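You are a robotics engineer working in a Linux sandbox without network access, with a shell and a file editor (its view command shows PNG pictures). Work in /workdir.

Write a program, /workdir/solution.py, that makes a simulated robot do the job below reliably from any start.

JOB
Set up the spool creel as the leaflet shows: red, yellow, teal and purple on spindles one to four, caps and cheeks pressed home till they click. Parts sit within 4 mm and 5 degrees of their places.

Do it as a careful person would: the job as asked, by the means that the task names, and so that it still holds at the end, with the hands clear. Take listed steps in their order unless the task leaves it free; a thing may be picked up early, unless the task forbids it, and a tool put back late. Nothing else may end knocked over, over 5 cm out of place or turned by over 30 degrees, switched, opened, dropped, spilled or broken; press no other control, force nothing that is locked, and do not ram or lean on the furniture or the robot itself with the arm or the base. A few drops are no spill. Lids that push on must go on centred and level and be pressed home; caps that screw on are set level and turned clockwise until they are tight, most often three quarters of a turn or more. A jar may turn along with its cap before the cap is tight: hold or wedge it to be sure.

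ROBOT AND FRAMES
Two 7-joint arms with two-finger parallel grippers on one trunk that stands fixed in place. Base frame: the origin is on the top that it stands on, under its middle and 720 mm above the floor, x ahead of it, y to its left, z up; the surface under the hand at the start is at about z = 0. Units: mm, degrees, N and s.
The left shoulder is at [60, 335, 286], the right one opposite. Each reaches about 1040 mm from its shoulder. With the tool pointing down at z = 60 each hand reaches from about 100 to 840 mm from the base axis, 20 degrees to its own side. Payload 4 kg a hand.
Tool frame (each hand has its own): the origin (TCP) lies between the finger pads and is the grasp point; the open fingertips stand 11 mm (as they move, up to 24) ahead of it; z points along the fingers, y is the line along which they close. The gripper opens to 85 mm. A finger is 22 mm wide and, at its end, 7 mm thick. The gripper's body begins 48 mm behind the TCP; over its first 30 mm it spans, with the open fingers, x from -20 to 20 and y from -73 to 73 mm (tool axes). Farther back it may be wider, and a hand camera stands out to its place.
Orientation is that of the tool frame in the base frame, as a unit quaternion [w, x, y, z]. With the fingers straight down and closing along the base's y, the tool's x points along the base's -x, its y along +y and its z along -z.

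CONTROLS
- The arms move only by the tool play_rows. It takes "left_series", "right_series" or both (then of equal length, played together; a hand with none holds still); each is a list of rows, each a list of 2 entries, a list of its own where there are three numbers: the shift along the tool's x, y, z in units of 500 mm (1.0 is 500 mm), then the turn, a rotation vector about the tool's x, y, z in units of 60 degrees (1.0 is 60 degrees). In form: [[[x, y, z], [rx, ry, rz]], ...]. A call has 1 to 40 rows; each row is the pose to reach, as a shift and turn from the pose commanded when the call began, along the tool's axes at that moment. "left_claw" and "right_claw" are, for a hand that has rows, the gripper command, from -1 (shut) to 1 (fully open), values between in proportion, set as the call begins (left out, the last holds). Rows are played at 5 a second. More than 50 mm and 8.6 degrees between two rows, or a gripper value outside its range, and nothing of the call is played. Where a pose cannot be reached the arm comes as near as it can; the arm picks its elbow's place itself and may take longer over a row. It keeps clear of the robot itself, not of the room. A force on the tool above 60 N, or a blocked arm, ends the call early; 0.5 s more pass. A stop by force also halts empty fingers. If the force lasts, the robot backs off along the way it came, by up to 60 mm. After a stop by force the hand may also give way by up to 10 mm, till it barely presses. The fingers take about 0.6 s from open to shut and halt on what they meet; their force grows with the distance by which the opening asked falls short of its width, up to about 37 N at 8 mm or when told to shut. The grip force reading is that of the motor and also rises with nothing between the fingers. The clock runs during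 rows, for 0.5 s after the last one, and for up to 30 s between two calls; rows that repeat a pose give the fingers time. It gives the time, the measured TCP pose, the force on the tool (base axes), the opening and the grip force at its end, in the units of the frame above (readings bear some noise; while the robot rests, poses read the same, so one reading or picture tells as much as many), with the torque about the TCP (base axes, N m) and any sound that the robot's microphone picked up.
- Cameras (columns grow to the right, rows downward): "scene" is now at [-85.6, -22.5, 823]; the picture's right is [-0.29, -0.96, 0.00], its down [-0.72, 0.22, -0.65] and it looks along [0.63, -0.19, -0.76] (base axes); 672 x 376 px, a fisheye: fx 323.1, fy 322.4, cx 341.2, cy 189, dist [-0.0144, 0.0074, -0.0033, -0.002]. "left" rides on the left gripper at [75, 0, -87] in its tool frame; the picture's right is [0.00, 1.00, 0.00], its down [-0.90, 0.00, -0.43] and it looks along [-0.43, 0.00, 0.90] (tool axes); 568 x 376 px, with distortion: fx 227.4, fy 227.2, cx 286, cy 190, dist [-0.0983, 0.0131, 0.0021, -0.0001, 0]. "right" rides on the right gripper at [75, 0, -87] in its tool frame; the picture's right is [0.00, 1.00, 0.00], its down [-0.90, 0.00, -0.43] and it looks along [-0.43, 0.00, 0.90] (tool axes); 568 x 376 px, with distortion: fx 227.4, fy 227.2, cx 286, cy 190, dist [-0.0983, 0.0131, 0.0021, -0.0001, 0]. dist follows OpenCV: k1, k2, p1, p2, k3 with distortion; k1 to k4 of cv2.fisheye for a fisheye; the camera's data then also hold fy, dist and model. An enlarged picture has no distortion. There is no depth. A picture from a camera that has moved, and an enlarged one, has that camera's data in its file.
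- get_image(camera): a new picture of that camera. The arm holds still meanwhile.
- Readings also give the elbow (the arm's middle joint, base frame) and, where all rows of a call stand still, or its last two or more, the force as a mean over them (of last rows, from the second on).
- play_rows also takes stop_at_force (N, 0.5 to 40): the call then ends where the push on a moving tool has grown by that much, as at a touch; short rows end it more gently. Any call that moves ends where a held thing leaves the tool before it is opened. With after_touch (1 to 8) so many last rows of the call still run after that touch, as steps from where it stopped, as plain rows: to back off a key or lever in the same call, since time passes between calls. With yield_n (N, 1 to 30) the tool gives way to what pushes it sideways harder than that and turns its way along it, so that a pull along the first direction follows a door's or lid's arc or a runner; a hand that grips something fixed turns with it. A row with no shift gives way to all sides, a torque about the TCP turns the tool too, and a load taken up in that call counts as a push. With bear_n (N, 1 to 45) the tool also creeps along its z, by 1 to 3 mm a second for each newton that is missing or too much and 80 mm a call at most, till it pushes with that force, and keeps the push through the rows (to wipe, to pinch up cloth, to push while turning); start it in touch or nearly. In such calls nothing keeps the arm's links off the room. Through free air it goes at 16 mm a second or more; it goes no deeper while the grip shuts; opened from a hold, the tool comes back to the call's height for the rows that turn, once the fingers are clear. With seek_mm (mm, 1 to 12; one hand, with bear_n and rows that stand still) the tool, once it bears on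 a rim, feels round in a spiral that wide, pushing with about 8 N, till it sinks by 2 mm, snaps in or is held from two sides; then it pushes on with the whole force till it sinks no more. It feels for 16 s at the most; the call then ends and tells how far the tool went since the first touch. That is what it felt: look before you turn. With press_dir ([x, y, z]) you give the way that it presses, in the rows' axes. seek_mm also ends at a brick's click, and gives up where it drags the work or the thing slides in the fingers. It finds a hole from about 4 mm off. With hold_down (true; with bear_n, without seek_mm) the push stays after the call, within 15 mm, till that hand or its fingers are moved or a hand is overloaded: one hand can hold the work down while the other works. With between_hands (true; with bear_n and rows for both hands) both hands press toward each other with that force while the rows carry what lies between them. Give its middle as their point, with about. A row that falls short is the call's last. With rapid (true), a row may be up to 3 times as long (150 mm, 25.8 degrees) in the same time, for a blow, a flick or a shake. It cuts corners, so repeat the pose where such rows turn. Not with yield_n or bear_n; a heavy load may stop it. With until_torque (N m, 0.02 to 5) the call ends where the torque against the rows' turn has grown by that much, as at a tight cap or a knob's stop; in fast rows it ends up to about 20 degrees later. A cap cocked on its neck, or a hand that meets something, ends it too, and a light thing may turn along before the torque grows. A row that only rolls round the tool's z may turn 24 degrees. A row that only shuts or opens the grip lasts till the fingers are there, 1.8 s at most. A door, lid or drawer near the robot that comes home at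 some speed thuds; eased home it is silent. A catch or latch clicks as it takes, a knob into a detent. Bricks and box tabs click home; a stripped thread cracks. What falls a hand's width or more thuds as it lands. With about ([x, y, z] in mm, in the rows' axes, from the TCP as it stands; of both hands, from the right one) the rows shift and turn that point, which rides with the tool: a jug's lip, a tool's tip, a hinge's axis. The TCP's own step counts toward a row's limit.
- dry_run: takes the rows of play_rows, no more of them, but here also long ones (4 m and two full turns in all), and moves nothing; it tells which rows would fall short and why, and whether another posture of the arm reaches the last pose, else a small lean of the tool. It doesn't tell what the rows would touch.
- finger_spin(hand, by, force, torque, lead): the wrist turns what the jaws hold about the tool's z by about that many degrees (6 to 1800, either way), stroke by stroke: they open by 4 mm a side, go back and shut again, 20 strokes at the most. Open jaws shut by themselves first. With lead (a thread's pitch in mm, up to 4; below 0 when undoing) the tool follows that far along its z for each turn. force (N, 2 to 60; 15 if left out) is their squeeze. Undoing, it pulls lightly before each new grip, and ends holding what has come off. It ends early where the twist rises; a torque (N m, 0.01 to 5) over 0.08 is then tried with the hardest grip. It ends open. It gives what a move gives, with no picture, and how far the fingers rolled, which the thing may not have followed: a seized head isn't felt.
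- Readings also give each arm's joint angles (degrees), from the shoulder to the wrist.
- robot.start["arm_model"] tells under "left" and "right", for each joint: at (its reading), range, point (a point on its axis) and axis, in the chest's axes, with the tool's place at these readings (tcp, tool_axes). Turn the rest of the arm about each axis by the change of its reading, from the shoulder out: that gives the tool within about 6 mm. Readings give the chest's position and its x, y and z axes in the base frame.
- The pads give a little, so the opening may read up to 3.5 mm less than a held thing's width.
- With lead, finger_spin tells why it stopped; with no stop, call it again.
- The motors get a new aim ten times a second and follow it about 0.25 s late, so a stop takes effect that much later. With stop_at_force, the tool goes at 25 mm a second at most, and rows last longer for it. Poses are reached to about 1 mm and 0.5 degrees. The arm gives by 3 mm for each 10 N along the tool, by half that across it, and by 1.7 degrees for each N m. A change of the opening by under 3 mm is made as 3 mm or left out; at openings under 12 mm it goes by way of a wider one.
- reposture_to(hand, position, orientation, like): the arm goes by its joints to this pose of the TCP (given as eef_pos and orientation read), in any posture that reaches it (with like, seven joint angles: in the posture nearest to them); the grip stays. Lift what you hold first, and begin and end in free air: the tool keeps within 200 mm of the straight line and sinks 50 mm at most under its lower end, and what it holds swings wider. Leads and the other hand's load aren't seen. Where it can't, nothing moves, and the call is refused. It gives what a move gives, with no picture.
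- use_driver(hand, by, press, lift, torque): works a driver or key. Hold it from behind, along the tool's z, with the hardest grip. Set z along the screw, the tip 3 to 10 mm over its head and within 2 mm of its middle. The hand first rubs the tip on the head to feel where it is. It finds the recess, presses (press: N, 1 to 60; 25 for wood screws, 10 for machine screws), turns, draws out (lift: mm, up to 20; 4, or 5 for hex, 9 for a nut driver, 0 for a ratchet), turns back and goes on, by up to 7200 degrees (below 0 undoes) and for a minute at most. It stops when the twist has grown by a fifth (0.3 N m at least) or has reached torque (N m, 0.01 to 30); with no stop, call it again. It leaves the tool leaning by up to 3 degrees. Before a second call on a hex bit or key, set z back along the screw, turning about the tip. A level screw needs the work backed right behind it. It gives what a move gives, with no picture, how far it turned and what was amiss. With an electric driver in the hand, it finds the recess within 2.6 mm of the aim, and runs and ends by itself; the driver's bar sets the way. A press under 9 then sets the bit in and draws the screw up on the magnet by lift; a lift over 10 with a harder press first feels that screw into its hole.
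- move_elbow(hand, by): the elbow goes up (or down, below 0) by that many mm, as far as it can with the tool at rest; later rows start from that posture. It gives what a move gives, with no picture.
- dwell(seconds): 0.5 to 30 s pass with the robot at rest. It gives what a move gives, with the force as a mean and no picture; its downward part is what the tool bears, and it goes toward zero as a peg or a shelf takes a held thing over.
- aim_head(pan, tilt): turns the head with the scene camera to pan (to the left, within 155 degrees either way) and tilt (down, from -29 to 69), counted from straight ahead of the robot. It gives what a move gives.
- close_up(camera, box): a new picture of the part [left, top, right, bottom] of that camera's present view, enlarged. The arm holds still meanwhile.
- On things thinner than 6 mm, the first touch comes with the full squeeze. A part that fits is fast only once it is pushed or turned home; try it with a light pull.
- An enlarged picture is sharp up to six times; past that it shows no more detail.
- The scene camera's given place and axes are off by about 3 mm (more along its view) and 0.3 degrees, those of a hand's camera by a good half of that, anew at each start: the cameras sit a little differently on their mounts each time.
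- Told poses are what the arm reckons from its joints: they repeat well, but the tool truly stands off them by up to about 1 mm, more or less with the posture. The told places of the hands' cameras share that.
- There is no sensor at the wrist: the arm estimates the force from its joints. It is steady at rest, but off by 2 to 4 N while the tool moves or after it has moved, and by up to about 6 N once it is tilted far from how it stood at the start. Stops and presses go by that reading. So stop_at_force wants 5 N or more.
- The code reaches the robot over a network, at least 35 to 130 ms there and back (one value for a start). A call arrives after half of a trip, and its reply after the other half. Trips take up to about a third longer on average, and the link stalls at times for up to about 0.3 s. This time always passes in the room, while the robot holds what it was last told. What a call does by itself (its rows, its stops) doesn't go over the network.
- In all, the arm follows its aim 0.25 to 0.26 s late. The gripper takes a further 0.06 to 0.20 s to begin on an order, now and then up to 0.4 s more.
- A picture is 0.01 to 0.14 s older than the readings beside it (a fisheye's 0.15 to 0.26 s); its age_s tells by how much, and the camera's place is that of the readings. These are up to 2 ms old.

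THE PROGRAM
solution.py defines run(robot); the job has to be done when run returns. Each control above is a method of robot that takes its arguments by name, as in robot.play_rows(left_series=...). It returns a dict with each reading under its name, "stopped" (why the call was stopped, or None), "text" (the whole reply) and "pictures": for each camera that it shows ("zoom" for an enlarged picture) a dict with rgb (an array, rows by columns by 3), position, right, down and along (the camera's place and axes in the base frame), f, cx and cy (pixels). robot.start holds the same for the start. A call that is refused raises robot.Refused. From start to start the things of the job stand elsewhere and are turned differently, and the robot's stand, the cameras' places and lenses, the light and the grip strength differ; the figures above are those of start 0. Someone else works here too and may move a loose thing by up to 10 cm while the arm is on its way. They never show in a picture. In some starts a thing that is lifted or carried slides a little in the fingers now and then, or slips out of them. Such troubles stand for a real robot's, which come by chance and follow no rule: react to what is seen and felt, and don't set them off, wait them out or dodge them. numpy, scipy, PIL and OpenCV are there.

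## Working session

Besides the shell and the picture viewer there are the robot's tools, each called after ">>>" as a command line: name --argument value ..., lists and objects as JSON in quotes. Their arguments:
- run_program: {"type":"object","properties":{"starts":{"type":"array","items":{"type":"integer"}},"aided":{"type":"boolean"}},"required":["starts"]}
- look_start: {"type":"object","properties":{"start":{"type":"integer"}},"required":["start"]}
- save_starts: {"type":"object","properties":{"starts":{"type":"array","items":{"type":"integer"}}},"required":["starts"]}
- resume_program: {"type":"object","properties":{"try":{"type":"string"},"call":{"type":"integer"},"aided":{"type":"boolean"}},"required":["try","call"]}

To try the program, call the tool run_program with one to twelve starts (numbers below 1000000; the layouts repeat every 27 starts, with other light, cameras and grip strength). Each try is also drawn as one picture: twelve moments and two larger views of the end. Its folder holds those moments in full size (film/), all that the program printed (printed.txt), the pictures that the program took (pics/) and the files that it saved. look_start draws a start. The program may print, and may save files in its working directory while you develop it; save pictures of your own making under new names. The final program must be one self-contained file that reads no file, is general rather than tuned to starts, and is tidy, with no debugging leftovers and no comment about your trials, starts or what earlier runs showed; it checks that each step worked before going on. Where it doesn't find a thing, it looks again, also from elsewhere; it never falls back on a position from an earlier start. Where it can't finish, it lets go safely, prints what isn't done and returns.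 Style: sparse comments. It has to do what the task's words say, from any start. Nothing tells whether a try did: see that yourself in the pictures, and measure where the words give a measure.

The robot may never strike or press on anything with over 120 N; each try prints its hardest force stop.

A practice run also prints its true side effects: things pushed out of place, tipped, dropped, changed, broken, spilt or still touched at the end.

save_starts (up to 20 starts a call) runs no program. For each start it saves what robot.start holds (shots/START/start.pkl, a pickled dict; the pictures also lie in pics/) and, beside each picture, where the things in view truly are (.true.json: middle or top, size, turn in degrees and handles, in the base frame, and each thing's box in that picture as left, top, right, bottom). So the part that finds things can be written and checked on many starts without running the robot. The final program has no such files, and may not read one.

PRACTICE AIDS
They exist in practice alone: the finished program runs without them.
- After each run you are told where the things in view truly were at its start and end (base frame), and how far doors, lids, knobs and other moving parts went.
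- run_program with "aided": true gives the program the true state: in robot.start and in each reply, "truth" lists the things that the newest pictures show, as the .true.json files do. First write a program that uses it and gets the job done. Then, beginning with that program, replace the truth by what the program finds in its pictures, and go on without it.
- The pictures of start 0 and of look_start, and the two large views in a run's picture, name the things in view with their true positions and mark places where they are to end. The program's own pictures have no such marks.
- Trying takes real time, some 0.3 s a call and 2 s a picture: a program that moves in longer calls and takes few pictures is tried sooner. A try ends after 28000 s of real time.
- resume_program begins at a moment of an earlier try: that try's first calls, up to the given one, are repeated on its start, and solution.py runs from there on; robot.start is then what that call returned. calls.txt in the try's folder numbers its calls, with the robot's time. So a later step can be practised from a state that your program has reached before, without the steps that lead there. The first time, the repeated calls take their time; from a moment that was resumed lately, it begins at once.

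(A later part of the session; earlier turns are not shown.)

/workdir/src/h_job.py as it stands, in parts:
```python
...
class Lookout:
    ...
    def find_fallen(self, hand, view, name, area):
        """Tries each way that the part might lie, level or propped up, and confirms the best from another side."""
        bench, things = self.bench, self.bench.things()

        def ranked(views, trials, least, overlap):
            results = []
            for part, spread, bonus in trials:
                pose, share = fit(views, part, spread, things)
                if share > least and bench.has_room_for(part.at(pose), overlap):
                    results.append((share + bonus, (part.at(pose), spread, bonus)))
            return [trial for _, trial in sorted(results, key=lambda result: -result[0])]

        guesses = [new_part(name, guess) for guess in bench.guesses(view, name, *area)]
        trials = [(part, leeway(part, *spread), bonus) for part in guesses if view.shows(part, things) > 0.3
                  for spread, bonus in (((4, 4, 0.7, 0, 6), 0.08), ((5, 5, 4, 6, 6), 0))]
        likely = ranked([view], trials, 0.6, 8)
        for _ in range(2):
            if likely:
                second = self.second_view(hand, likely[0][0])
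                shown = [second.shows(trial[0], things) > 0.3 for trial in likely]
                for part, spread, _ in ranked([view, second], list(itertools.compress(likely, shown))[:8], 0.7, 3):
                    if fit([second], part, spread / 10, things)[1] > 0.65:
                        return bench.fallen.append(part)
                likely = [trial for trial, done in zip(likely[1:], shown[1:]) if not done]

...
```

```bash
cd /workdir; cat src/f_bench.py src/g_plan.py; cat dev/log.py dev/resume.sh dev/lg.sh dev/lib.py
```

```text
# ---------------------------------------------------------------- how each kind of part is handled

@dataclasses.dataclass
class Grasp:
    pose: np.ndarray        # of the tool in the part's frame
    width: float
    opening: float          # of the fingers as they come down
    cost: float
    let_go: float           # height over the seat at which the fingers open


def grasps(width, height, depth, tilts, cost=0.0, let_go=0.0, yaw=0):
    """Grasps whose fingertips reach depth beyond the point at that height on the part's axis; the best tilt first."""
    return [Grasp(shift(z=height) @ pointing_down(yaw, tilt) @ shift(z=depth - fingertip(width)), width, width + spare,
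                  cost + 0.7 * rank + extra, let_go) for spare, extra in ((13, 0), (5, 25)) for rank, tilt in enumerate(tilts)]


@dataclasses.dataclass
class Kind:
    solid: Solid
    grasps: list
    turns: np.ndarray       # that leave the part the same
    free: tuple             # 0 for the turn that can't be seen
    entry: float            # height over its seat at which it meets the spindle, slot or notch
    flat: np.ndarray        # how it lies when it has fallen over
    slack: float = 7.0      # how much the fingers open to let go
    clicks: bool = False
    seeks: bool = True      # it may be rubbed on the rim to find the way in

    @property
    def long(self):
        return bool(self.solid.radius > 100)


ANY_WAY = np.array([turn(z=yaw) for yaw in range(0, 360, 15)])
TWO_WAYS = ANY_WAY[::12]
EITHER_END = np.concatenate([ANY_WAY, shift(z=70) @ turn(x=180) @ ANY_WAY])
ROLLED = np.concatenate([TWO_WAYS @ turn(x=roll) for roll in (0, -8, 8, -14, 14, -20, 20, -28, 28)])
ROUND, ANGULAR = (1, 1, 1, 1, 1, 0), (1, 1, 1, 1, 1, 1)
SLANTS = (45, -45, 55, -35, 35, -55, 90)
KINDS = {
    "washer": Kind(WASHER, grasps(38, 2.5, 3, (32, 26, 40), let_go=6) + grasps(38, 0, 0.5, (0,), 12, let_go=25),
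                   ANY_WAY, ROUND, TIP - 25.5, np.eye(4)),
    "spool": Kind(SPOOL, grasps(51.5, 55, 15, (0, 12, -12, 25, 38)) + grasps(49, 40, 12, SLANTS, 8),
                  EITHER_END, ROUND, TIP - 30, shift(-35, 0, 25.8) @ turn(y=90)),
    "cap": Kind(CAP, grasps(21, 10, 6, (0, 12, -12)) + grasps(21, 8, 2.5, SLANTS, 8),
                ANY_WAY, ROUND, TIP - 103.5, shift(-10, 0, 10.4) @ turn(y=90), clicks=True),
    "cheek": Kind(CHEEK, grasps(12, 45, 15, (0, 12, -12, 25, 38)) + grasps(72, 32, -1.5, (45, -45), 12, yaw=90),
                  TWO_WAYS, ANGULAR, 14, shift(z=6) @ turn(x=-90), clicks=True, seeks=False),
    "reed": Kind(REED, grasps(6, 54, 8, (20, 28, 12, 0)), TWO_WAYS, ANGULAR, 46, shift(0, -31, 7.2) @ turn(x=-90)),
    "bar": Kind(BAR, grasps(9.5, 0, 6, (12, 0, 22), let_go=3), ROLLED, (1, 1, 1, 0, 1, 1), 22, shift(z=8.3), slack=3),
}
STEPS = [*[("washer", shift(x, y, 25.5)) for x, y in SPINDLES],
         *[(yarn + " spool", shift(x, y, 30)) for yarn, (x, y) in zip(YARNS, SPINDLES)],
         *[("cap", shift(x, y, 103.5)) for x, y in SPINDLES],
         *[("cheek", shift(x, y, 24.5) @ turn(z=90)) for x, y in SLOTS],
         ("reed", shift(0, -40, 36.5)),
         *[("bar", shift(0, y, 65.5)) for y in (-19, -61)]]
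IN_RACK = [*[("cheek", shift(x, y, 19.5)) for x, y in CHEEK_PLACES], ("reed", shift(0, -85, 16)),
           *[("bar", shift(0, y, 21)) for y in (25.5, -29.5)]]
FIXTURES = {"leaflet": LEAFLET, "base": BASE, "rack": RACK, "board": BOARD}
TABLE = (-60, 740), (-800, 800)


def kind_of(name):
    return KINDS[name.split()[-1]]


def new_part(name, pose):
    return Thing(kind_of(name).solid, pose, name)


def misplacement(part, seat):
    """How far a part is from lying in that seat, whichever way round: the larger of its mm and its degrees."""
    kind, middle = kind_of(part.name), shift(*part.solid.middle)
    offs = [numbers(inv(seat @ middle) @ part.pose @ T @ middle) * kind.free for T in kind.turns]
    return np.linalg.norm(np.reshape(offs, (-1, 2, 3)), axis=2).max(1).min()


def leeway(part, across, up, tilt, yaw):
    """A spread for fitting, in the part's own axes, from one in the table's."""
    shares = part.pose[:3, :3].T ** 2
    spread = np.sqrt(np.r_[shares @ np.square([across, across, up]), shares @ np.square([tilt, tilt, yaw])])
    return spread * kind_of(part.name).free


def on_table(pose):
    return shift(*pose[:2, 3]) @ turn(z=yaw_of(pose))


class Bench:
    """What stands on the table, as last seen. Loose parts stand upright by themselves; the others that are still to
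    be fitted are in the rack or have fallen. Placed parts are kept in the base's frame."""

    def __init__(self, hands):
        self.hands = hands
        self.posts = [Thing(POST, shift(*hand.arm.shoulder[:2])) for hand in hands]
        self.mast = Thing(MAST_FOOT, np.eye(4))
        self.room = [Thing(Solid(Piece(3000, 3000, (-500, 0))), np.eye(4)),
                     rod(np.array([0, 0, 90]), np.array([-100, 0, 800]), 25),
                     rod(np.array([-100, -30, 800]), np.array([-100, 30, 800]), 70)]
        self.fixtures, self.scores, self.rack_studied = {}, {}, False
        self.spots = grid((0, 680), (-760, 760), 40.0).reshape(-1, 3)
        self.unseen = np.ones(len(self.spots), bool)
        self.loose, self.racked, self.fallen, self.placed = [], [], [], []

    @property
    def base(self):
        return self.fixtures["base"]

    @property
    def parts(self):
        return self.fallen + self.racked + self.loose

    def forget(self, part):
        for parts in (self.loose, self.racked, self.fallen):
            parts[:] = [p for p in parts if p is not part]

    def remaining(self):
        return [(name, seat) for name, seat in STEPS if not any(apart(part.pose, seat) < 1 for part in self.placed)]

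    def named(self, name):
        return [part for part in self.parts if part.name == name]

    def assembled(self):
        return [part.at(self.base.pose @ part.pose) for part in self.placed]

    def things(self, *without):
        everything = [*self.fixtures.values(), *self.parts, self.mast, *self.posts]
        return [t for t in everything if t not in without] + self.assembled()

    def obstacles(self, *without):
        """The same with the room; the base comes piece by piece, so that each spindle counts by itself."""
        base = self.fixtures.get("base")
        bits = [Thing(Solid(p), base.pose) for p in BASE.pieces if not p.cut] if base else []
        return self.things(base, *without) + bits + self.room

    def has_room_for(self, part, overlap):
        """Whether nothing else is known to be where this part would be."""
        edges = apply(part.pose, part.solid.outline(1e3 * UP)[0])
        return all(t.distance(edges).min() > -overlap and (t.solid is not part.solid or np.linalg.norm(t.middle - part.middle) > 13)
                   for t in self.things(part, self.fixtures["rack"]) + self.room[:1])

    def level_at(self, point, name):
        """The height of what a part at this place would rest on."""
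        level = 0.0
        for fixture, top in (("board", 8), ("rack", 6), ("base", DECK)):
            if fixture in self.fixtures:
                spot = apply(inv(self.fixtures[fixture].pose), point)
                if FIXTURES[fixture].pieces[0].distance(spot * [1, 1, 0] + UP) < 0:
                    level = top
                if (fixture, name) == ("board", "washer") and np.linalg.norm(spot[:2] - PEGS, axis=1).min() < 16:
                    level = 16
        return level

    def find_fixtures(self, views):
        for name, solid in FIXTURES.items():
            if self.scores.get(name, 0) < 1.8 * PATTERNS[name].least:
                area = ((350, 740), (-500, 500)) if name == "leaflet" else TABLE
                for score, pose in PATTERNS[name].search(views, *area)[:1]:
                    if score > self.scores.get(name, 0):
                        self.fixtures[name], self.scores[name] = Thing(solid, pose, name), score
                        if name == "rack":
                            self.racked = [new_part(part, pose @ place) for part, place in IN_RACK]

    def find_walls(self, views):
        x, y = self.fixtures["leaflet"].middle[:2]
        far = PATTERNS["far wall"].search(views, (x + 90, x + 230), (y + 480, y + 480))[0][1][0, 3]
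        side = PATTERNS["side wall"].search(views, (500, 500), (-900, -400))[0][1][1, 3]
        self.spots = self.spots[(self.spots[:, 0] < far - 40) & (self.spots[:, 1] > side + 40)]
        self.unseen = np.ones(len(self.spots), bool)
        self.room += [Thing(Solid(Piece((far - 10, 3000), 3000, 3000)), np.eye(4)),
                      Thing(Solid(Piece(3000, (-3000, side + 3), 3000)), np.eye(4))]

    def yarn_of(self, views, pose):
        """The colour of the spool at this pose, if its side shows."""
        angles = np.radians(np.arange(0, 360, 10))
        side = apply(pose, [(25 * np.cos(a), 25 * np.sin(a), z) for a in angles for z in range(12, 62, 8)])
        shares = np.zeros(len(YARNS))
        for view in views:
            seen = side[view.sees(side, [Thing(SPOOL, pose)])]
            if len(seen) > 5:
                shares = np.maximum(shares, [view.likeness(yarn, seen[None]).mean() for yarn in YARNS])
        return YARNS[shares.argmax()] if shares.max() > 0.2 else None

    def sightings(self, views, name, pattern, x, y):
        """Scores and poses of a pattern, each on the level that a part would rest on there."""
        for score, pose in PATTERNS[pattern].search(views, x, y, 16 if name == "washer" else 0):
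            level = self.level_at(pose[:3, 3], name)
            middle = apply(pose, [0, 0, PATTERNS[pattern].marks[0][1]])
            middle = views[0].on_level(views[0].project(middle), middle[2] - pose[2, 3] + level)
            yield score, shift(*middle[:2], level) @ turn(z=yaw_of(pose))

    def take_stock(self, views, x=TABLE[0], y=TABLE[1]):
        """Brings the list of loose parts up to date with what these views show of that area."""
        screens = self.things(*self.parts) + [part.boxed(10) for part in self.racked + self.fallen]
        screens += [link for hand in self.hands for link in hand.links()[:2]]
        taken = [thing.boxed(3) for thing in self.things(*self.parts, self.fixtures.get("board"))]

        def shows(part, screens, margin):
            top = apply(part.pose, [[a, b, 1.2] for a, b in ((0.6, 0), (-0.6, 0), (0, 0.6), (0, -0.6))] * part.solid.high)
            return np.any([view.sees(top, screens, margin) for view in views], 0).mean()

        found = []
        for name in ("spool", "washer", "cap"):
            for score, pose in self.sightings(views, name, name, x, y):
                part = new_part(name, pose)
                if name == "spool":
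                    yarn = self.yarn_of(views, pose)
                    known = [p.name for p in self.loose if p.solid is SPOOL and apart(p.pose, pose) < 15]
                    part.name = f"{yarn} spool" if yarn else known[0] if known and score > 0.5 else None
                if part.name and all(t.distance(part.middle) > 0 for t in taken) and shows(part, screens + found, 0) > 0.6:
                    part.pose, share = fit(views, part, (6, 6, 0.3, 0, 0, 0), screens + found)
                    if share > 0.62:
                        found.append(part)
                        self.scores[part] = score * share
        for old in self.loose:
            inside = x[0] + 15 < old.middle[0] < x[1] - 15 and y[0] + 15 < old.middle[1] < y[1] - 15
            again = any(p.solid is old.solid and apart(p.pose, old.pose) < 22 for p in found)
            if not again and not (inside and shows(old, screens + found, 20) == 1):
                found.append(old)
        self.loose = found
        within = np.all((self.spots[:, :2] > (x[0], y[0])) & (self.spots[:, :2] < (x[1], y[1])), axis=1)
        self.unseen &= ~(within & np.any([view.sees(self.spots + 10 * UP, screens + found, 10) for view in views], 0))

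    def guesses(self, view, name, x, y):
        """The ways that a stray part of that name might stand or lie in this area of a picture."""
        kind, short = kind_of(name), name.split()[-1]
        if short in PATTERNS:
            rests = [np.eye(4), *(ANY_WAY[::2] @ kind.flat if short == "cap" else [])]
            for _, pose in list(self.sightings([view], short, short, x, y))[:5]:
                if short != "spool" or name.startswith(self.yarn_of([view], pose) or ""):
                    yield from (pose @ rest for rest in rests)
        if "flat " + name in PATTERNS:
            for _, pose in list(self.sightings([view], name, "flat " + name, x, y))[:6]:
                yield from (shift(z=z) @ pose @ kind.flat for z in ((0, 12, 24) if pose[2, 3] == 6 else (0,)))
        yield from (self.fixtures["rack"].pose @ place for part, place in IN_RACK if part == name)
        cocked = [shift(z=10) @ turn(y=s * 690 / kind.solid.high[0]) for s in (-1, 1) if kind.free is not ROUND]
        yield from (self.base.pose @ seat @ T for part, seat in self.remaining() if part == name for T in [np.eye(4), *cocked])


# ---------------------------------------------------------------- choosing postures and ways

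PARKED = np.array([0, -25, 0, 50, 0, 55, 90.0])
CARRY = 138.0


def crowding(gaps, ample, least):
    """A cost that grows as the gaps shrink, and is infinite where one is too small."""
    return np.where(gaps.min(-1) < least, np.inf, (np.clip(1 - gaps / ample, 0, None) ** 2).sum(-1) * 8)


def lift_of(part):
    """How far a part has to rise to pass over everything."""
    return max(CARRY - part.corners()[:, 2].min(), 12)


def upward(lows, rise):
    """Tracks: for each pose, those on the way straight up from it."""
    return np.stack([shift(z=rise * t) @ lows for t in (0, 0.08, 0.2, 0.35, 0.55, 0.75, 1)], 1)


def aside(poses, ahead):
    """The tool moved so that its camera sees what was under the load."""
    across = unit(poses[..., :3, 1] * [1, 1, 0])
    moved = poses.copy()
    moved[..., :3, 3] += ahead * np.cross(across, UP) + 22 * across
    return moved


def from_above(tools):
    return (tools[:, 2, 2] < -0.5) & (np.abs(tools[:, 2, 1]) < 0.5)


class Planner:
    def __init__(self, bench):
        self.bench = bench
        self.tried, self.shunned = [], []

    def around(self, hand):
        """What the links of this hand's arm have to keep clear of."""
        return self.bench.obstacles(self.bench.posts[self.bench.hands.index(hand)], *self.bench.parts)

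    def stances(self, hand, tracks, cost):
        """The best posture at the end of each track of tool poses, with its cost."""
        best, postures = np.full(len(tracks), np.inf), np.zeros((len(tracks), 7))
        things = self.around(hand) + [link for h in self.bench.hands if h is not hand for link in h.links(PARKED)]
        for third in range(-75, 76, 15):
            joints, room = hand.arm.inverse(tracks.reshape(-1, 4, 4), third)
            joints, room = joints.reshape(len(tracks), -1, 7), room.reshape(len(tracks), -1).min(1)
            here = cost + crowding(room[:, None], 40, 5) + (third / 45) ** 2 + (np.ptp(joints, axis=1).max(1) / 40) ** 2
< truncated lines 294-395 >
        poses = hand.arm.forward(joints)[0]
        other = [link for h in self.bench.hands if h is not hand for link in h.links()]
        low = Thing(Solid(Piece(3000, 3000, (-500, 75))), np.eye(4))
        gone = np.r_[0, np.cumsum(np.abs(np.diff(joints, axis=0)).max(1))][:, None]
        for balls, things in ((place_balls(poses, hand.balls()), self.bench.obstacles() + other + [low]),
                              (hand.arm.link_balls(joints), self.around(hand) + other)):
            gaps = clearance(balls, things, 25)
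            need = np.minimum(np.minimum(gaps[0] + 0.3 * gone, gaps[-1] + 0.3 * (gone[-1] - gone)) - 3, 18)
            if np.any(gaps < need):
                return False
        return True

    def ways(self, hand, goal):
        """Lists of postures that lead to the goal, the plainest first."""
        start = hand.joints
        yield [start, goal]

        def lifted(joints, by):
            higher, room = hand.arm.inverse(shift(z=by) @ hand.arm.forward(joints[None])[0], joints[2])
            return higher[0] if room[0] > 2 else joints

        for by in (40, 100, 200, 300):
            yield [start, lifted((start + goal) / 2, by), goal]
            yield [start, lifted(start, by), lifted(goal, by), goal]
        random = np.random.default_rng(0)
        for k in range(150):
            a, b = lifted(start, random.uniform(0, 300)), lifted(goal, random.uniform(0, 300))
            middle = lifted(a + (b - a) * random.uniform(size=7), 100) + random.normal(size=7) * (5 + k / 8)
            yield [start, a, np.clip(middle, *(hand.arm.limits + [5, -5]).T), b, goal]

    def travel(self, hand, goal):
        if np.abs(hand.joints - goal).max() < 1:
            return
        way = next((way for way in self.ways(hand, goal) if self.is_free(hand, way)), None)
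        if way is None:
            raise Hiccup("the arm finds no free way")
        for a, b in zip(way, way[1:]):
            if np.abs(b - a).max() > 0.5:
                hand.swing(a, b)

    def go(self, hand, goal):
        """Takes this arm to a posture, with the other one out of its way."""
        self.tried = [(hand.side, goal)]
        for other in self.bench.hands:
            if other is not hand and np.abs(other.joints - PARKED).max() > 8:
                self.travel(other, PARKED)
        self.travel(hand, goal)


# ---- development logging
import pickle, time, os, traceback, sys
np.set_printoptions(precision=2, suppress=True, linewidth=220)
_LOG = open('log.txt', 'w'); _T = {'t': 0, 'n': 0, 'fit': 0, 'truth': []}
os.makedirs('fits', exist_ok=True)
def log(*a): print('%6.1f #%d' % (_T['t'], _T['n']), *a, file=_LOG, flush=True)
class Spy:
    def __init__(s, r): s.r = r; s.start = r.start; s.Refused = r.Refused
    def __getattr__(s, name):
        f = getattr(s.r, name)
        def g(**k):
            try: r = f(**k)
            except s.r.Refused as e:
                log('REFUSED', name, e); raise
            _T['n'] += 1; _T['t'] = r.get('time_s', _T['t'])
            if r.get('truth'): _T['truth'] = r['truth']
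            if name in ('play_rows', 'reposture_to'):
                side = k.get('hand') or ('left' if 'left_series' in k else 'right')
                opts = {a: (np.round(b, 2).tolist()) for a, b in k.items() if a not in ('hand', 'position', 'orientation', 'like') and 'series' not in a}
                extra = {a: b for a, b in r.items() if b and not a.startswith(('left', 'right', 'chest', 'head ', 'stopped')) and a not in ('text', 'time_s', 'pictures', 'truth')}
                lines = ['STOP' if 'changed by as much' in r['stopped'] else 'STOP ' + r['stopped'][:150]] if r['stopped'] else []
                opts.pop('press_dir', 0)
                log('  ', name[:4], side[0], sys._getframe(2).f_back.f_code.co_name, len(k.get(side + '_series', ())), opts, np.array(r[side + '_eef_pos']), 'q', np.round(r[side + '_joint angles']).astype(int), 'F', np.round(r[side + '_ft_force'], 1), 'gap', r[side + '_finger_gap'], r[side + '_grasp_force'], extra or '', ' | '.join(lines)[:400])
            return r
        return g
_fit = fit
def _overlay(view, thing, others):
    im = (255 * (view.rgb[..., ::-1] / 255.) ** .7).astype('u1').copy()
    Pp, tn, out = thing.solid.outline(apply(inv(thing.pose), view.eye))
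    seen = view.sees(apply(thing.pose, Pp + .35 * out), [thing, *others])
    for u in view.project(apply(thing.pose, Pp[seen])): cv2.circle(im, (int(round(u[0] * 16)), int(round(u[1] * 16))), 12, (255, 255, 0), -1, cv2.LINE_AA, 4)
    return im
def _spec(t):
    for n, v in list(globals().items()):
        if v is t.solid: return n, t.pose, t.name
    return [(p.middle, p.half, p.axis, p.cut, p.drawn) for p in t.solid.pieces], t.pose, t.name
def fit(views, things, spread, others=()):
    pose, share = _fit(views, things, spread, others)
    who = sys._getframe(1).f_code.co_name
    if who == 'best_fit': who = sys._getframe(2).f_code.co_name + '*'
    thing, *more = things if isinstance(things, list) else [things]
    if who != 'take_stock' and not (who == 'ranked' and (share < 0.72 or len(views) == 1 and share < 0.8)):
        _T['fit'] += 1; k = _T['fit']
        tr = _T['truth']; tr = tr.get('things', tr) if isinstance(tr, dict) else tr
        mid = thing.at(pose).middle; c = [t for t in tr if all(w in t['name'] for w in thing.name.split())]
        e = min([mid - t['centre'] for t in c], key=np.linalg.norm) if c else ''
        log('  fit', k, who, thing.name, 'share %.2f' % share, 'moved', numbers(inv(thing.pose) @ pose), 'at', pose[:3, 3], '%.1f' % yaw_of(pose), 'err', e)
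        cv2.imwrite('fits/%03d.jpg' % k, _overlay(views[-1], thing.at(pose), others), [1, 88])
        pickle.dump(dict(views=[dict(rgb=cv2.imencode('.jpg', v.rgb, [1, 97])[1], axes=v.axes, eye=v.eye, f=v.f, centre=v.centre, size=v.size, screens=[_spec(t) for t in v.screens]) for v in views], thing=_spec(thing), more=[_spec(t) for t in more], spread=spread, others=[_spec(t) for t in others]), open('fits/%03d.pkl' % k, 'wb'))
    return pose, share
def _wrap(cls, name, after=None):
    f = getattr(cls, name)
    def g(self, *a, **k):
        t0 = time.process_time()
        if not after: log(name.upper(), *[x if isinstance(x, str) else getattr(x, 'name', getattr(x, 'side', '')) for x in a])
        try: r = f(self, *a, **k)
        except Hiccup as e:
            if not hasattr(e, 'told'): log('!!', name, type(e).__name__, e); e.told = 1
            raise
        if after: log(name, '%.1fs' % (time.process_time() - t0), after(self, r, *a))
        return r
    setattr(cls, name, g)
for _n in ('step', 'take', 'fetch', 'aim', 'insert', 'recover', 'press', 'set_aside', 'inspect', 'withdraw'):
    if hasattr(Job, _n): _wrap(Job, _n)
for _n in ('calibrate', 'study_rack', 'hunt', 'examine', 'find_fallen'): _wrap(Lookout, _n)
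_wrap(Bench, 'take_stock', lambda b, r, *a: ' '.join('%s%.2f@%d,%d,%d' % (p.name[:3], b.scores.get(p, 0), *p.pose[:3, 3]) for p in b.loose))
_wrap(Planner, 'pick', lambda p, r, *a: (round(r[0], 1), r[1].side, r[2].round().tolist(), 'spin', round(yaw_of(r[3])), 'tilt', round(180 - lean_of(r[4].pose)), 'w', r[4].width) if len(r) > 1 else 'none')
_wrap(Lookout, 'calibrate', lambda j, r, h: numbers(h.correction))
_wrap(Job, 'insert', lambda j, r, h, g: 'height %.1f' % (h.load.pose[2, 3] - g[2, 3]))
_wrap(Job, 'attempt', lambda j, r, *a: 'ok')
_wrap(Lookout, 'examine', lambda j, r, h, p: 'off %.1f %s' % (min(misplacement(p, j.bench.base.pose @ s) for n, s in STEPS if n == p.name), p.name))
def _dump(job):
    b = job.bench
    d = dict(n=_T['n'], start={k: v for k, v in job.lookout.robot.start.items() if k in ('arm_model', 'chest position', 'chest axes')},
             pictures={k: {a: (c.shape if a == 'rgb' else c) for a, c in dict(p).items()} for k, p in job.lookout.robot.start['pictures'].items()},
             fixtures={k: _spec(t) for k, t in b.fixtures.items()}, spots=b.spots, unseen=b.unseen, studied=b.rack_studied,
             hands=[(h.correction, h.calibrated) for h in job.hands], scores=[b.scores.get(p, 1) for p in b.loose],
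             **{k: [_spec(t) for t in getattr(b, k)] for k in ('room', 'loose', 'racked', 'fallen', 'placed')})
    os.makedirs('state', exist_ok=True); pickle.dump(d, open('state/%d.pkl' % _T['n'], 'wb'))
def _unspec(s):
    sol, pose, name = s
    return Thing(globals()[sol] if isinstance(sol, str) else Solid(*[Piece(*zip(m - h, m + h), axis=a, cut=c, drawn=d) for m, h, a, c, d in sol]), pose, name)
def _load(job):
    d, b = _STATE, job.bench
    b.fixtures = {k: _unspec(t) for k, t in d['fixtures'].items()}; b.spots, b.unseen = d['spots'], d['unseen']
    for k in ('room', 'loose', 'racked', 'fallen', 'placed'): setattr(b, k, [_unspec(t) for t in d.get(k, ())])
    b.rack_studied = d.get('studied', False)
    b.scores = {**dict(zip(b.loose, d['scores'])), **{k: 9 for k in b.fixtures}}
    for h, (c, ok) in zip(job.hands, d['hands']): h.correction, h.calibrated = c, ok
    _T['n'] = d['n']
_step = Job.step
def _step2(self, *a):
    _dump(self); return _step(self, *a)
Job.step = _step2
_STATE = None
_run = run
def run(robot):
    spy = Spy(robot)
    if _STATE:
        spy.start = {**robot.start, **_STATE['start'], 'pictures': {k: {**p, 'rgb': np.zeros(p['rgb'], 'u1')} for k, p in _STATE['pictures'].items()}}
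        _init = Job.__init__
        def _init2(job, r): _init(job, r); _load(job)
        Job.__init__ = _init2
    try: _run(spy)
    except Exception:
        log(traceback.format_exc()); print(traceback.format_exc()[-300:])
    print('sim %.0f s, %d calls, cpu %.0f' % (_T['t'], _T['n'], time.process_time()))
#!/bin/bash
# resume.sh RUN CALL [extra files]: dev build that begins with the state dumped at that call
cd /workdir; r=$1; n=$2; shift 2
python3 -c "
import base64,zlib
print('import base64, zlib; _STATE = pickle.loads(zlib.decompress(base64.b64decode(%r)))' % base64.b64encode(zlib.compress(open('runs/$r/state/$n.pkl','rb').read())))" > /tmp/state.py
dev/build.sh dev/log.py /tmp/state.py "$@"
#!/bin/bash
# lg.sh RUN FROM_PATTERN [TO_PATTERN]
awk -v a="$2" -v b="${3:-zzzz}" '$0~a{p=1} p&&$0~b{exit} p' /workdir/runs/$1/log.txt | sed -E "s/q \[[^]]*\]//; s/ +/ /g; s/\[ /[/g; s/stop_at_force/saf/; s/ \{\}//; s/^ ?[0-9.]+ //" | cut -c1-${W:-190}
import glob,pickle,os,sys,json,time
import numpy as np
np.set_printoptions(precision=2,suppress=True,linewidth=170)
for _f in sorted(glob.glob('/workdir/src/?_*.py')): exec(compile(open(_f).read(),_f,'exec'))
from mont import mont
def P(n,d): return pickle.load(open(f'/workdir/runs/{d}/{n}.pkl','rb'))
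def draw(view,things,others=(),gamma=0.7,scale=1):
    im=(255*(view.rgb[...,::-1]/255.)**gamma).astype('u1').copy()
    im=cv2.resize(im,None,fx=scale,fy=scale,interpolation=cv2.INTER_CUBIC)
    for t in things:
        Pp,tn,out=t.solid.outline(apply(inv(t.pose),view.eye))
        seen=view.sees(apply(t.pose,Pp+.35*out),[*things,*others])
        for u in view.project(apply(t.pose,Pp[seen])):
            u=(u+.5)*scale-.5
            cv2.circle(im,(int(round(u[0]*16)),int(round(u[1]*16))),14,(255,255,0),-1,cv2.LINE_AA,4)
    return im
def show(T): return np.r_[T[:3,3],rotvec(T)]
def V(n,d):
    v=View.__new__(View); v.__dict__.update(P(n,d))
    if d=='008_start0': v.centre=v.centre-.5
    if hasattr(v,'tool'): v.screens=[Thing(fingers(round(v.gap)),v.tool)]
    return v
def bundle(make,dims,free,groups,T0,prior=(1.5,1.5,1.5,.2,.2,.2),others=(),iters=6,first=(2,2,2,.3,.3,.7)):
    """fit dims and one pose per group of views"""
    dims=dict(dims); T0s=T0 if isinstance(T0,list) else [T0]*len(groups)
    poses=[fit(g,Thing(make(**dims),T),first,others)[0].pose for g,T in zip(groups,T0s)]
    n=len(free); prior=np.array(prior)
    for it in range(iters):
        S=make(**dims); A=np.eye(n+6*len(groups))*1e-1; b=np.zeros(len(A)); res=[]
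        for gi,g in enumerate(groups):
            sl=slice(n+6*gi,n+6*gi+6); A[sl,sl]+=np.diag(prior**-2.); b[sl]-=show(inv(T0s[gi])@poses[gi])/prior**2
            for v in g:
                t=Trace(v,Thing(S,poses[gi]),others,np.array([1,1,1,0,0,0.]))
                if len(t.pixels)<4: continue
                off,w=t.nearest_edges(np.zeros(6),[1,.8,.6,.4,.3,.3,.3,.3][it]); w=w/(0.5**2+(0.15*t.scale)**2)
                Pp=t.P; own=np.argmin([np.abs(p.distance(Pp))+np.abs(np.sort(np.abs(np.abs(Pp-p.middle)-p.half),1)[:,1] if p.axis is None else 0)+(0 if p.drawn else 9) for p in S.pieces],0)
                J=np.zeros((len(Pp),len(A))); J[:,sl]=t.slope
                for k,name in enumerate(free):
                    S2=make(**{**dims,name:dims[name]+.1})
                    m=np.array([p.middle for p in S.pieces])[own];h=np.array([p.half for p in S.pieces])[own]
                    m2=np.array([p.middle for p in S2.pieces])[own];h2=np.array([p.half for p in S2.pieces])[own]
                    J[:,k]=((v.project(apply(poses[gi],m2+(Pp-m)/h*h2))-t.pixels)*t.normals).sum(1)*10
                A+=J.T@(J*w[:,None]); b+=J.T@(off*w); res.append(np.sqrt(np.sum(w*(off/t.scale)**2)/w.sum()))
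        x=np.linalg.solve(A,b)
        for k,name in enumerate(free): dims[name]+=x[k]
        poses=[T@shift(*x[n+6*i:n+6*i+3])@turn(*x[n+6*i+3:n+6*i+6]) for i,T in enumerate(poses)]
    sd=np.sqrt(np.diag(np.linalg.inv(A)))
    print({k:'%.2f+-%.2f'%(dims[k],sd[i]) for i,k in enumerate(free)},'rms',np.array(res))
    for T in poses: print('  ',show(T))
    return make(**dims),poses
def truth(s):
    out=[]
    for f in sorted(glob.glob(f'/workdir/shots/{s}/pics/*.true.json')):
        for t in json.load(open(f))['things']:
            if not any(o['name']==t['name'] and o['centre']==t['centre'] for o in out): out.append(t)
    return out
SURV=(0,1,3,7,11,12,13,14,16,17,18,19)
def unspec(s):
    sol,pose,name=s
    if isinstance(sol,str): sol=globals()[sol]
    else: sol=Solid(*[Piece(*zip(m-h,m+h),axis=a,cut=c,drawn=d) for m,h,a,c,d in sol])
    return Thing(sol,pose,name)
def F(run,k):
    d=pickle.load(open(f'/workdir/runs/{run}/fits/{k:03d}.pkl','rb')); vs=[]
    for x in d['views']:
        v=View.__new__(View); v.__dict__.update(x); v.rgb=cv2.imdecode(x['rgb'],1); v.screens=[unspec(s) for s in x['screens']]; vs.append(v)
    return vs,unspec(d['thing']),d['spread'],[unspec(s) for s in d['others']]
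def load_job(run,n):
    d=pickle.load(open(f'/workdir/runs/{run}/state/{n}.pkl','rb'))
    class R: pass
    r=R(); r.start={**d['start'],'pictures':{}}
    for s in ('left','right'):
        arm=Arm(r.start,s); T=arm.forward(PARKED[None])[0][0]
        r.start.update({s+'_eef_pos':T[:3,3],s+'_orientation':np.roll(Rotation.from_matrix(T[:3,:3]).as_quat(),1),s+'_joint angles':PARKED,s+'_finger_gap':30})
    job=Job(r); b=job.bench
    b.fixtures={k:unspec(t) for k,t in d['fixtures'].items()}; b.spots,b.unseen=d['spots'],d['unseen']
    for k in ('room','loose','racked','fallen','placed'): setattr(b,k,[unspec(t) for t in d.get(k,())])
    return job
```

```bash
cd /workdir; sed -n 40,150p src/g_plan.py; sed -i 's/(((4, 4, 0.7, 0, 6), 0.08), ((5, 5, 4, 6, 6), 0))/(((4, 0.7, 0, 6), 0.08), ((5, 4, 6, 6), 0))/' src/h_job.py; grep -n "0.08), ((5" src/h_job.py; for s in 9 10 11 12 13 14 15 16; do echo == $s; grep '!!' runs/021_start$s/log.txt | cut -c1-200; ls runs/021_start$s/state | sort -n | tr '\n' ' '; done
```

```text
    def around(self, hand):
        """What the links of this hand's arm have to keep clear of."""
        return self.bench.obstacles(self.bench.posts[self.bench.hands.index(hand)], *self.bench.parts)

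    def stances(self, hand, tracks, cost):
        """The best posture at the end of each track of tool poses, with its cost."""
        best, postures = np.full(len(tracks), np.inf), np.zeros((len(tracks), 7))
        things = self.around(hand) + [link for h in self.bench.hands if h is not hand for link in h.links(PARKED)]
        for third in range(-75, 76, 15):
            joints, room = hand.arm.inverse(tracks.reshape(-1, 4, 4), third)
            joints, room = joints.reshape(len(tracks), -1, 7), room.reshape(len(tracks), -1).min(1)
            here = cost + crowding(room[:, None], 40, 5) + (third / 45) ** 2 + (np.ptp(joints, axis=1).max(1) / 40) ** 2
            for side, posture in self.shunned:
                here += 7 * (side == hand.side) * np.exp(-(np.abs(joints[:, -1] - posture).max(1) / 25) ** 2)
            live = np.flatnonzero(here < best)
            if len(live):
                balls = hand.arm.link_balls(joints[live][:, [0, -1]].reshape(-1, 7)).reshape(len(live), -1, 4)
                here = here[live] + crowding(clearance(balls, things, 70), 70, 12)
                better = live[here < best[live]]
                best[better], postures[better] = here[here < best[live]], joints[better, -1]
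        return best, postures

    def room_for(self, tracks, gap, *without, least=0.5):
        """The cost of how near the hand comes to things along each track."""
        gaps = clearance(place_balls(tracks, hand_balls(round(min(gap, 85)))), self.bench.obstacles(*without), 18)
        return crowding(gaps, 18, least) + crowding(gaps, 3, least) / 2 + (tracks[:, 0, 2, 1] / 0.3) ** 2

    def placings(self, part, grasp, tool, *without):
        """The ways to set a part down at its pose, with the tool so in its frame: its poses, the tracks and their costs."""
        kind = kind_of(part.name)
        seats = (part.pose @ kind.turns)[from_above(part.pose @ kind.turns @ tool)]
        if not len(seats):
            return seats, seats, np.array([np.inf])
        tracks = upward(shift(z=grasp.let_go) @ seats @ tool, lift_of(part) - grasp.let_go)
        tracks = np.concatenate([tracks, aside(tracks[:, -1:], -15 if kind.long else 40)], 1)
        return seats, tracks, self.room_for(tracks, grasp.width + kind.slack, *without, least=-1.5)

    def pick(self, part, seat, *without):
        """The cost, hand, posture over the part, turn of the part and grasp that suit both the part and its seat."""
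        kind, best = kind_of(part.name), (np.inf,)
        for grasp in sorted(kind.grasps, key=lambda grasp: grasp.cost):
            turns = kind.turns[from_above(part.pose @ kind.turns @ grasp.pose)]
            if not len(turns) or grasp.cost > best[0]:
                continue
            ups = upward(part.pose @ turns @ grasp.pose, lift_of(part))
            up_cost = self.room_for(ups, grasp.opening, part, *without)
            _, downs, down_cost = self.placings(part.at(seat), grasp, grasp.pose, part, *without)
            for hand in self.bench.hands if np.isfinite(up_cost.min() + down_cost.min()) else ():
                (a, starts), (b, ends) = self.stances(hand, ups, up_cost), self.stances(hand, downs, down_cost)
                total = (a + np.abs(starts - hand.joints).max(1) / 200)[:, None] + b + grasp.cost
                total += np.abs(starts[:, None] - ends).max(2) / 120
                if total.min() < best[0]:
                    i = total.min(1).argmin()
                    best = total.min(), hand, starts[i], turns[i], grasp
        return best

    def place(self, hand, seat):
        """The posture beside the seat, and the part's pose in it."""
        seats, tracks, cost = self.placings(hand.held.at(seat), hand.grasp, inv(hand.held.pose))
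        if np.isfinite(cost.min()):
            cost, postures = self.stances(hand, tracks, cost)
            cost += np.abs(postures - hand.joints).max(1) / 120
        if not np.isfinite(cost.min()):
            raise Awkward(f"the {hand.held.name} can't be set down as it is held")
        return postures[cost.argmin()], seats[cost.argmin()]

    def resting_places(self, part):
        """Poses in which the part could stand or lie in the clear, the handiest first."""
        bench, kind = self.bench, kind_of(part.name)
        spots = bench.spots[(bench.spots[:, 0] > 140) & (bench.spots[:, 0] < 540) & (np.abs(bench.spots[:, 1]) < 460)]
        room = np.min([thing.distance(spots + 10 * UP) for thing in bench.things(part) + bench.room[1:]], 0) - part.solid.radius
        worth = np.minimum(room, 70) - np.linalg.norm(spots - part.middle, axis=1) / 25 - np.abs(spots[:, 1]) / 15
        chosen = []
        for spot in spots[room > 5][np.argsort(-worth[room > 5])]:
            if len(chosen) < 5 and all(np.linalg.norm(spot - other) > 110 for other in chosen):
                chosen.append(spot)
        upright = shift(z=-part.solid.low[2]) @ ANY_WAY[:1 if kind.free is ROUND else 12:3]
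        return [shift(*spot) @ rest for rests in (upright, ANY_WAY[::3] @ kind.flat) for spot in chosen for rest in rests]

    def vantage(self, hand, point, distance, seen_from=(), line=None):
        """A posture from which the hand's camera sees the point, and from another side than before; for a thing that
        lies along a line, from the other side of that line."""
        back = shift(*-(LENS + distance * unit(np.array([-0.25, 0, 1]))))
        poses = np.concatenate([shift(*point) @ ANY_WAY @ pointing_down(0, tilt) @ back for tilt in (-30, -15, 0, 15, 35)])
        cost = crowding(clearance(place_balls(poses, hand.balls()), self.bench.obstacles(), 60), 60, 25)
        cost += 6 * (1 + poses[:, 2, 2])
        for T in seen_from:
            cost += 5 * np.maximum(0, poses[:, :3, 1] @ T[:3, 1]) ** 2
            if line is not None:
                parallax = np.cross(unit(poses[:, :3] @ [*LENS, 1] - point), unit(apply(T, LENS) - point)) @ line
                cost += 25 * np.exp(-(parallax / 0.35) ** 2)
        cost, postures = self.stances(hand, poses[:, None], cost)
        cost += np.abs(postures - hand.joints).max(1) / 120
        return cost.min(), postures[cost.argmin()]

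    def pressing(self, part):
        """The hand, its posture over a part, and the pose in which its shut fingertips rest on the part."""
        top = part.pose @ shift(z=part.solid.high[2]) @ kind_of(part.name).turns
        tools = np.concatenate([top @ pointing_down(yaw, tilt) @ shift(-11 * np.sign(tilt), 0, -fingertip(0))
                                for yaw, tilt in ((0, 0), (25, 0), (-25, 0), (0, 15), (0, -15))])
        tracks = upward(tools, CARRY - top[0, 2, 3])
        room, options = self.room_for(tracks, 0, *self.bench.fallen, least=-1.5) + 600 * (1 + tools[:, 2, 2]), []
        for hand in self.bench.hands:
            cost, postures = self.stances(hand, tracks, room)
            cost += np.abs(postures - hand.joints).max(1) / 40
            options.append((cost.min(), hand, postures[cost.argmin()], tools[cost.argmin()]))
        cost, *best = min(options, key=lambda option: option[0])
        if not np.isfinite(cost):
            raise Hiccup(f"the fingers can't get at the {part.name} to press it")
        return best
97:                  for spread, bonus in (((4, 0.7, 0, 6), 0.08), ((5, 4, 6, 6), 0))]
== 9
 454.1 #224 !! fetch Lost the cap doesn't come with the fingers
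0.pkl 53.pkl 76.pkl 101.pkl 126.pkl 147.pkl 167.pkl 192.pkl 215.pkl == 10
 244.9 #115 !! aim Lost the washer slipped out of the fingers
0.pkl 52.pkl 77.pkl 102.pkl == 11
 859.6 #476 !! attempt Hiccup the bar doesn't sit in its place
 869.7 #482 !! fetch Hiccup the hand met something
 887.1 #490 !! fetch Hiccup the hand met something
 905.9 #498 !! fetch Hiccup the hand met something
0.pkl 55.pkl 81.pkl 102.pkl 127.pkl 152.pkl 174.pkl 194.pkl 214.pkl 245.pkl 276.pkl 308.pkl 343.pkl 376.pkl 403.pkl 429.pkl 455.pkl == 12
 874.9 #469 !! attempt Hiccup the bar doesn't sit in its place
 885.6 #475 !! fetch Hiccup the hand met something
0.pkl 56.pkl 77.pkl 100.pkl 122.pkl 147.pkl 167.pkl 190.pkl 214.pkl 246.pkl 279.pkl 309.pkl 343.pkl 372.pkl 403.pkl 426.pkl 446.pkl == 13
 500.8 #258 !! aim Lost the cap slipped out of the fingers
0.pkl 56.pkl 78.pkl 100.pkl 125.pkl 148.pkl 172.pkl 192.pkl 212.pkl 244.pkl == 14
 918.0 #483 !! attempt Hiccup the bar doesn't sit in its place
 939.1 #492 !! fetch Hiccup the hand met something
0.pkl 56.pkl 77.pkl 97.pkl 121.pkl 144.pkl 166.pkl 190.pkl 214.pkl 247.pkl 280.pkl 313.pkl 345.pkl 378.pkl 410.pkl 435.pkl 459.pkl == 15
 521.2 #275 !! take Lost the cap lies where the fingers can't take it
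0.pkl 52.pkl 76.pkl 97.pkl 121.pkl 147.pkl 169.pkl 192.pkl 213.pkl 243.pkl 275.pkl == 16
0.pkl 53.pkl 74.pkl 96.pkl 121.pkl 147.pkl 172.pkl 196.pkl 
```

```bash
cd /workdir; W=200 dev/lg.sh 021_start11 '#455 STEP'; echo; tail -n 12 runs/021_start16/log.txt | cut -c1-200
```

```text
#455 STEP bar 
#455 TAKE bar 
#455 pick 0.2s (np.float64(18.8), 'left', [67.0, 62.0, 0.0, 32.0, -6.0, 74.0, -62.0], 'spin', 180, 'tilt', 0, 'w', 9.5)
#455 FETCH bar left 
#456 repo l travel 0 [319.3 -375.1 162.8] F [-0.7 -0.4 -0.9] gap 12.8 0.0 
#457 play l fetch 1 {'left_claw': -0.47} [319.3 -375.1 163. ] F [-0.7 0.1 -0.9] gap 22.8 0.0 
#458 fit 123 fetch* bar share 0.94 moved [0.6 -0.03 -0.24 -0. -0.03 -0.26] at [321.08 -379.44 20.76] -3.8 err 
#459 play l approach 8 {'saf': 10} [321.2 -375.3 69. ] F [-1.4 -0.9 -0.2] gap 22.8 0.1 
#460 fit 124 fetch* bar share 0.90 moved [-0.25 -0.11 -0.11 -0. 0.02 -0.01] at [320.82 -379.53 20.65] -3.8 err 
#461 play l approach 5 {'saf': 10} [321.6 -375.8 38. ] F [-1.7 0. -0.4] gap 22.8 0.0 
#462 play l fetch 2 {'left_claw': -1.0} [321.1 -375.4 38.2] F [-0.5 -1.1 -0.5] gap 10.0 31.1 
#463 play l fetch 2 {'saf': 20} [321.4 -375.3 52.7] F [-1.7 -1.4 -3.6] gap 10.0 30.8 
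#464 play l fetch 7 [321.2 -374.7 164. ] F [-1.6 -1.3 -4. ] gap 10.0 30.9 
#464 AIM left 
#465 repo l travel 0 [238.5 -81.2 162.3] F [0.8 -1.6 -1.2] gap 10.0 31.0 
#466 fit 125 check_load* bar share 0.90 moved [0.77 -0.83 -0.61 -0. -0.2 -0.34] at [238.5 -71.72 146.21] 175.4 err 
#467 fit 126 fitted base share 0.87 moved [0.33 1.85 -0.92 0.05 -0.02 -0.31] at [232.97 13.13 -0.92] -5.0 err 
#467 INSERT left 
#468 play l approach 6 {'saf': 10} [227.1 -57.6 108. ] F [0.2 0. 0.5] gap 9.6 30.8 
#469 play l settle 3 [228.4 -57. 107. ] F [-1.2 -0.5 -0.7] gap 9.6 30.9 
#470 play l settle 3 [227.2 -56.7 106.4] F [0.4 -0.1 -0.5] gap 9.6 31.1 
#471 play l insert 9 {'saf': 8} [227.7 -58.1 83.9] F [-0.7 -3.4 2.1] gap 9.6 30.4 
#471 insert 0.0s height 3.3
#472 play l let_go 3 {'left_claw': -0.71} [227.3 -57.6 83.5] F [-1. -2.1 -0.2] gap 12.4 1.0 
#473 play l rise 6 [227.8 -57.2 165.6] F [-0.1 1.1 1. ] gap 12.0 0.0 
#473 EXAMINE left bar
#474 fit 127 examine* bar share 0.98 moved [0.21 -0.97 -1.1 -0. 0.02 0.16] at [227.82 -48.63 64.4 ] -4.8 err 
#475 repo l travel 0 [234.3 -19.4 225.9] F [-1.3 -1.8 -1.3] gap 12.0 0.1 
#476 fit 128 examine* bar share 0.95 moved [1.39 0.6 -6.87 0. 0.19 0.18] at [229.13 -47.16 58.63] -4.8 err 
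#476 examine 0.3s off 7.0 bar
#476 !! attempt Hiccup the bar doesn't sit in its place
#476 RECOVER 
#476 TAKE bar 
#476 pick 0.2s (np.float64(46.0), 'left', [82.0, 43.0, 15.0, 79.0, 2.0, 85.0, -64.0], 'spin', 180, 'tilt', 0, 'w', 9.5)
#476 FETCH bar left 
#477 repo l travel 0 [228.2 -58.3 159.4] F [0.3 0.6 0.7] gap 12.0 0.0 
#478 play l fetch 1 {'left_claw': -0.66} [228.1 -58. 159.9] F [0.3 0.8 0.3] gap 15.2 0.1 
#479 fit 129 fetch* bar share 0.99 moved [-0.04 0.3 0.02 0. -0. 0.07] at [229.11 -46.86 58.65] -4.7 err 
#480 play l approach 6 {'saf': 10} [228.3 -55.8 107.4] F [1. -0.5 2.3] gap 15.2 0.0 
#481 fit 130 fetch* bar share 0.86 moved [-0.3 -0.35 2. -0. -0. 0.05] at [228.79 -47.18 60.66] -4.7 err 
#482 play l approach 5 {'saf': 10} [227.8 -56.1 107.1] F [-0.1 -2.3 3.8] gap 15.2 0.1 STOP
#482 !! fetch Hiccup the hand met something
#482 RECOVER 
#483 play l rise 4 [228.4 -54.6 165.5] F [1.2 -0.1 -1.1] gap 15.2 0.0 
#483 TAKE bar 
#483 pick 0.2s (np.float64(45.9), 'left', [73.0, 42.0, 0.0, 78.0, 10.0, 86.0, 108.0], 'spin', 0, 'tilt', 0, 'w', 9.5)
#483 FETCH bar left 
#484 repo l swing 0 [227. -54.4 163.5] F [1.3 -0.1 -0.2] gap 15.2 0.0 
#485 repo l swing 0 [226.9 -55.7 162.6] F [1. 0.1 -0.2] gap 15.2 0.0 
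#486 play l fetch 1 {'left_claw': -0.66} [226.8 -55.6 162.5] F [1.1 0.1 -0.1] gap 15.2 0.1 
#487 fit 131 fetch* bar share 0.97 moved [-2.11 -0.54 0.06 -0. 0. -0. ] at [226.64 -47.55 60.73] -4.7 err 
#488 play l approach 6 {'saf': 10} [225.7 -56.3 109.2] F [1.1 -0.6 2.5] gap 15.2 0.0 
#489 fit 132 fetch* bar share 0.98 moved [0.36 -0.22 1.64 -0. 0. 0.02] at [226.98 -47.8 62.36] -4.7 err 
#490 play l approach 5 {'saf': 10} [227.6 -56.6 106.7] F [1. -1. 2.3] gap 15.2 0.6 STOP
#490 !! fetch Hiccup the hand met something
#490 RECOVER 
#491 play l rise 4 [227. -55.6 165.9] F [1.3 0.5 -0.2] gap 15.2 0.0 
#491 TAKE bar 
#491 pick 0.2s (np.float64(48.2), 'left', [58.0, 45.0, -30.0, 78.0, 25.0, 90.0, -87.0], 'spin', 180, 'tilt', 0, 'w', 9.5)
#491 FETCH bar left 
#492 repo l swing 0 [223.8 -50.9 162.7] F [1. 0. 0.3] gap 15.2 0.0 
#493 repo l swing 0 [223.9 -51.6 167.1] F [-0.9 0.9 -0.1] gap 15.2 0.0 
#494 play l fetch 1 {'left_claw': -0.66} [223.9 -51.7 167.1] F [-0.9 1. 0. ] gap 15.2 0.0 
#495 fit 133 fetch* bar share 0.98 moved [1.41 -0.05 -0.03 0. 0. -0.17] at [228.38 -47.96 62.33] -4.8 err 
#496 play l approach 6 {'saf': 10} [228. -56.5 110.6] F [0.1 -0.5 2.3] gap 15.2 0.0 
#497 fit 134 fetch* bar share 0.97 moved [-0.39 -0.16 1.23 0. -0. 0.06] at [227.98 -48.08 63.56] -4.8 err 
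#498 play l approach 5 {'saf': 10} [227.4 -56.8 106.6] F [0. -0.5 2.8] gap 15.2 0.0 STOP
#498 !! fetch Hiccup the hand met something
#498 RECOVER 
#499 play l rise 4 [227.2 -56.4 165.6] F [0.8 1.1 0.9] gap 15.2 0.0 
#500 repo l swing 0 [505. 13.4 536. ] F [-0.8 -3. -2.9] gap 15.2 0.0 
#501 repo l swing 0 [501.4 177.6 786.8] F [1. -2.8 -1. ] gap 15.2 0.1 
#502 repo l swing 0 [320.4 328.7 1005.5] F [2.4 -3.2 -1.2] gap 15.2 0.0 
#503 repo r swing 0 [483.4 -95.9 589.6] F [4. 2. -3.1] gap 12.8 0.0 
#504 repo r swing 0 [240.2 -47.9 218.7] F [-0.4 -1.2 -0.9] gap 12.8 0.0 
#504 EXAMINE right bar
#505 fit 135 examine* bar share 0.94 moved [-1.2 -1.13 3.06 -0. 0.63 0.44] at [226.71 -49.12 66.63] -4.3 err 
#506 repo r travel 0 [209. 23.8 209.3] F [-0.6 1.2 -1.9] gap 12.8 0.0 
#507 fit 136 examine* bar share 0.94 moved [-1.44 -1.08 0.16 -0. 1.92 0.45] at [226.46 -49.04 63.73] -4.3 err 
#507 examine 0.3s off 2.6 bar
#507 attempt 0.4s ok
#507 WITHDRAW
#508 repo r swing 0 [491.6 -34.6 551.6] F [2.3 2. -4.3] gap 12.8 0.1 
#509 repo r swing 0 [493.8 -203.2 794. ] F [3.5 2.5 -4.9] gap 12.8 0.2 
#510 repo r swing 0 [319.9 -328.8 1006.2] F [2.9 2.8 -4.4] gap 12.8 0.1 

    ~~~~~~~~~~~^^^^^^^^^^^^^^^^^^^^^^^^^^^^^^^^^^^^^^^^^^^^^^^^^^^^
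  File "solution.py", line 1266, in search
    self.find_fallen(hand, view, name, area)
    ~~~~~~~~~~~~~~~~^^^^^^^^^^^^^^^^^^^^^^^^
  File "solution.py", line 1685, in g
    try: r = f(self, *a, **k)
             ~^^^^^^^^^^^^^^^
  File "solution.py", line 1290, in find_fallen
    trials = [(part, leeway(part, *spread), bonus) for part in guesses if view.shows(part, things) > 0.3
                     ~~~~~~^^^^^^^^^^^^^^^
TypeError: leeway() takes 5 positional arguments but 6 were given
```

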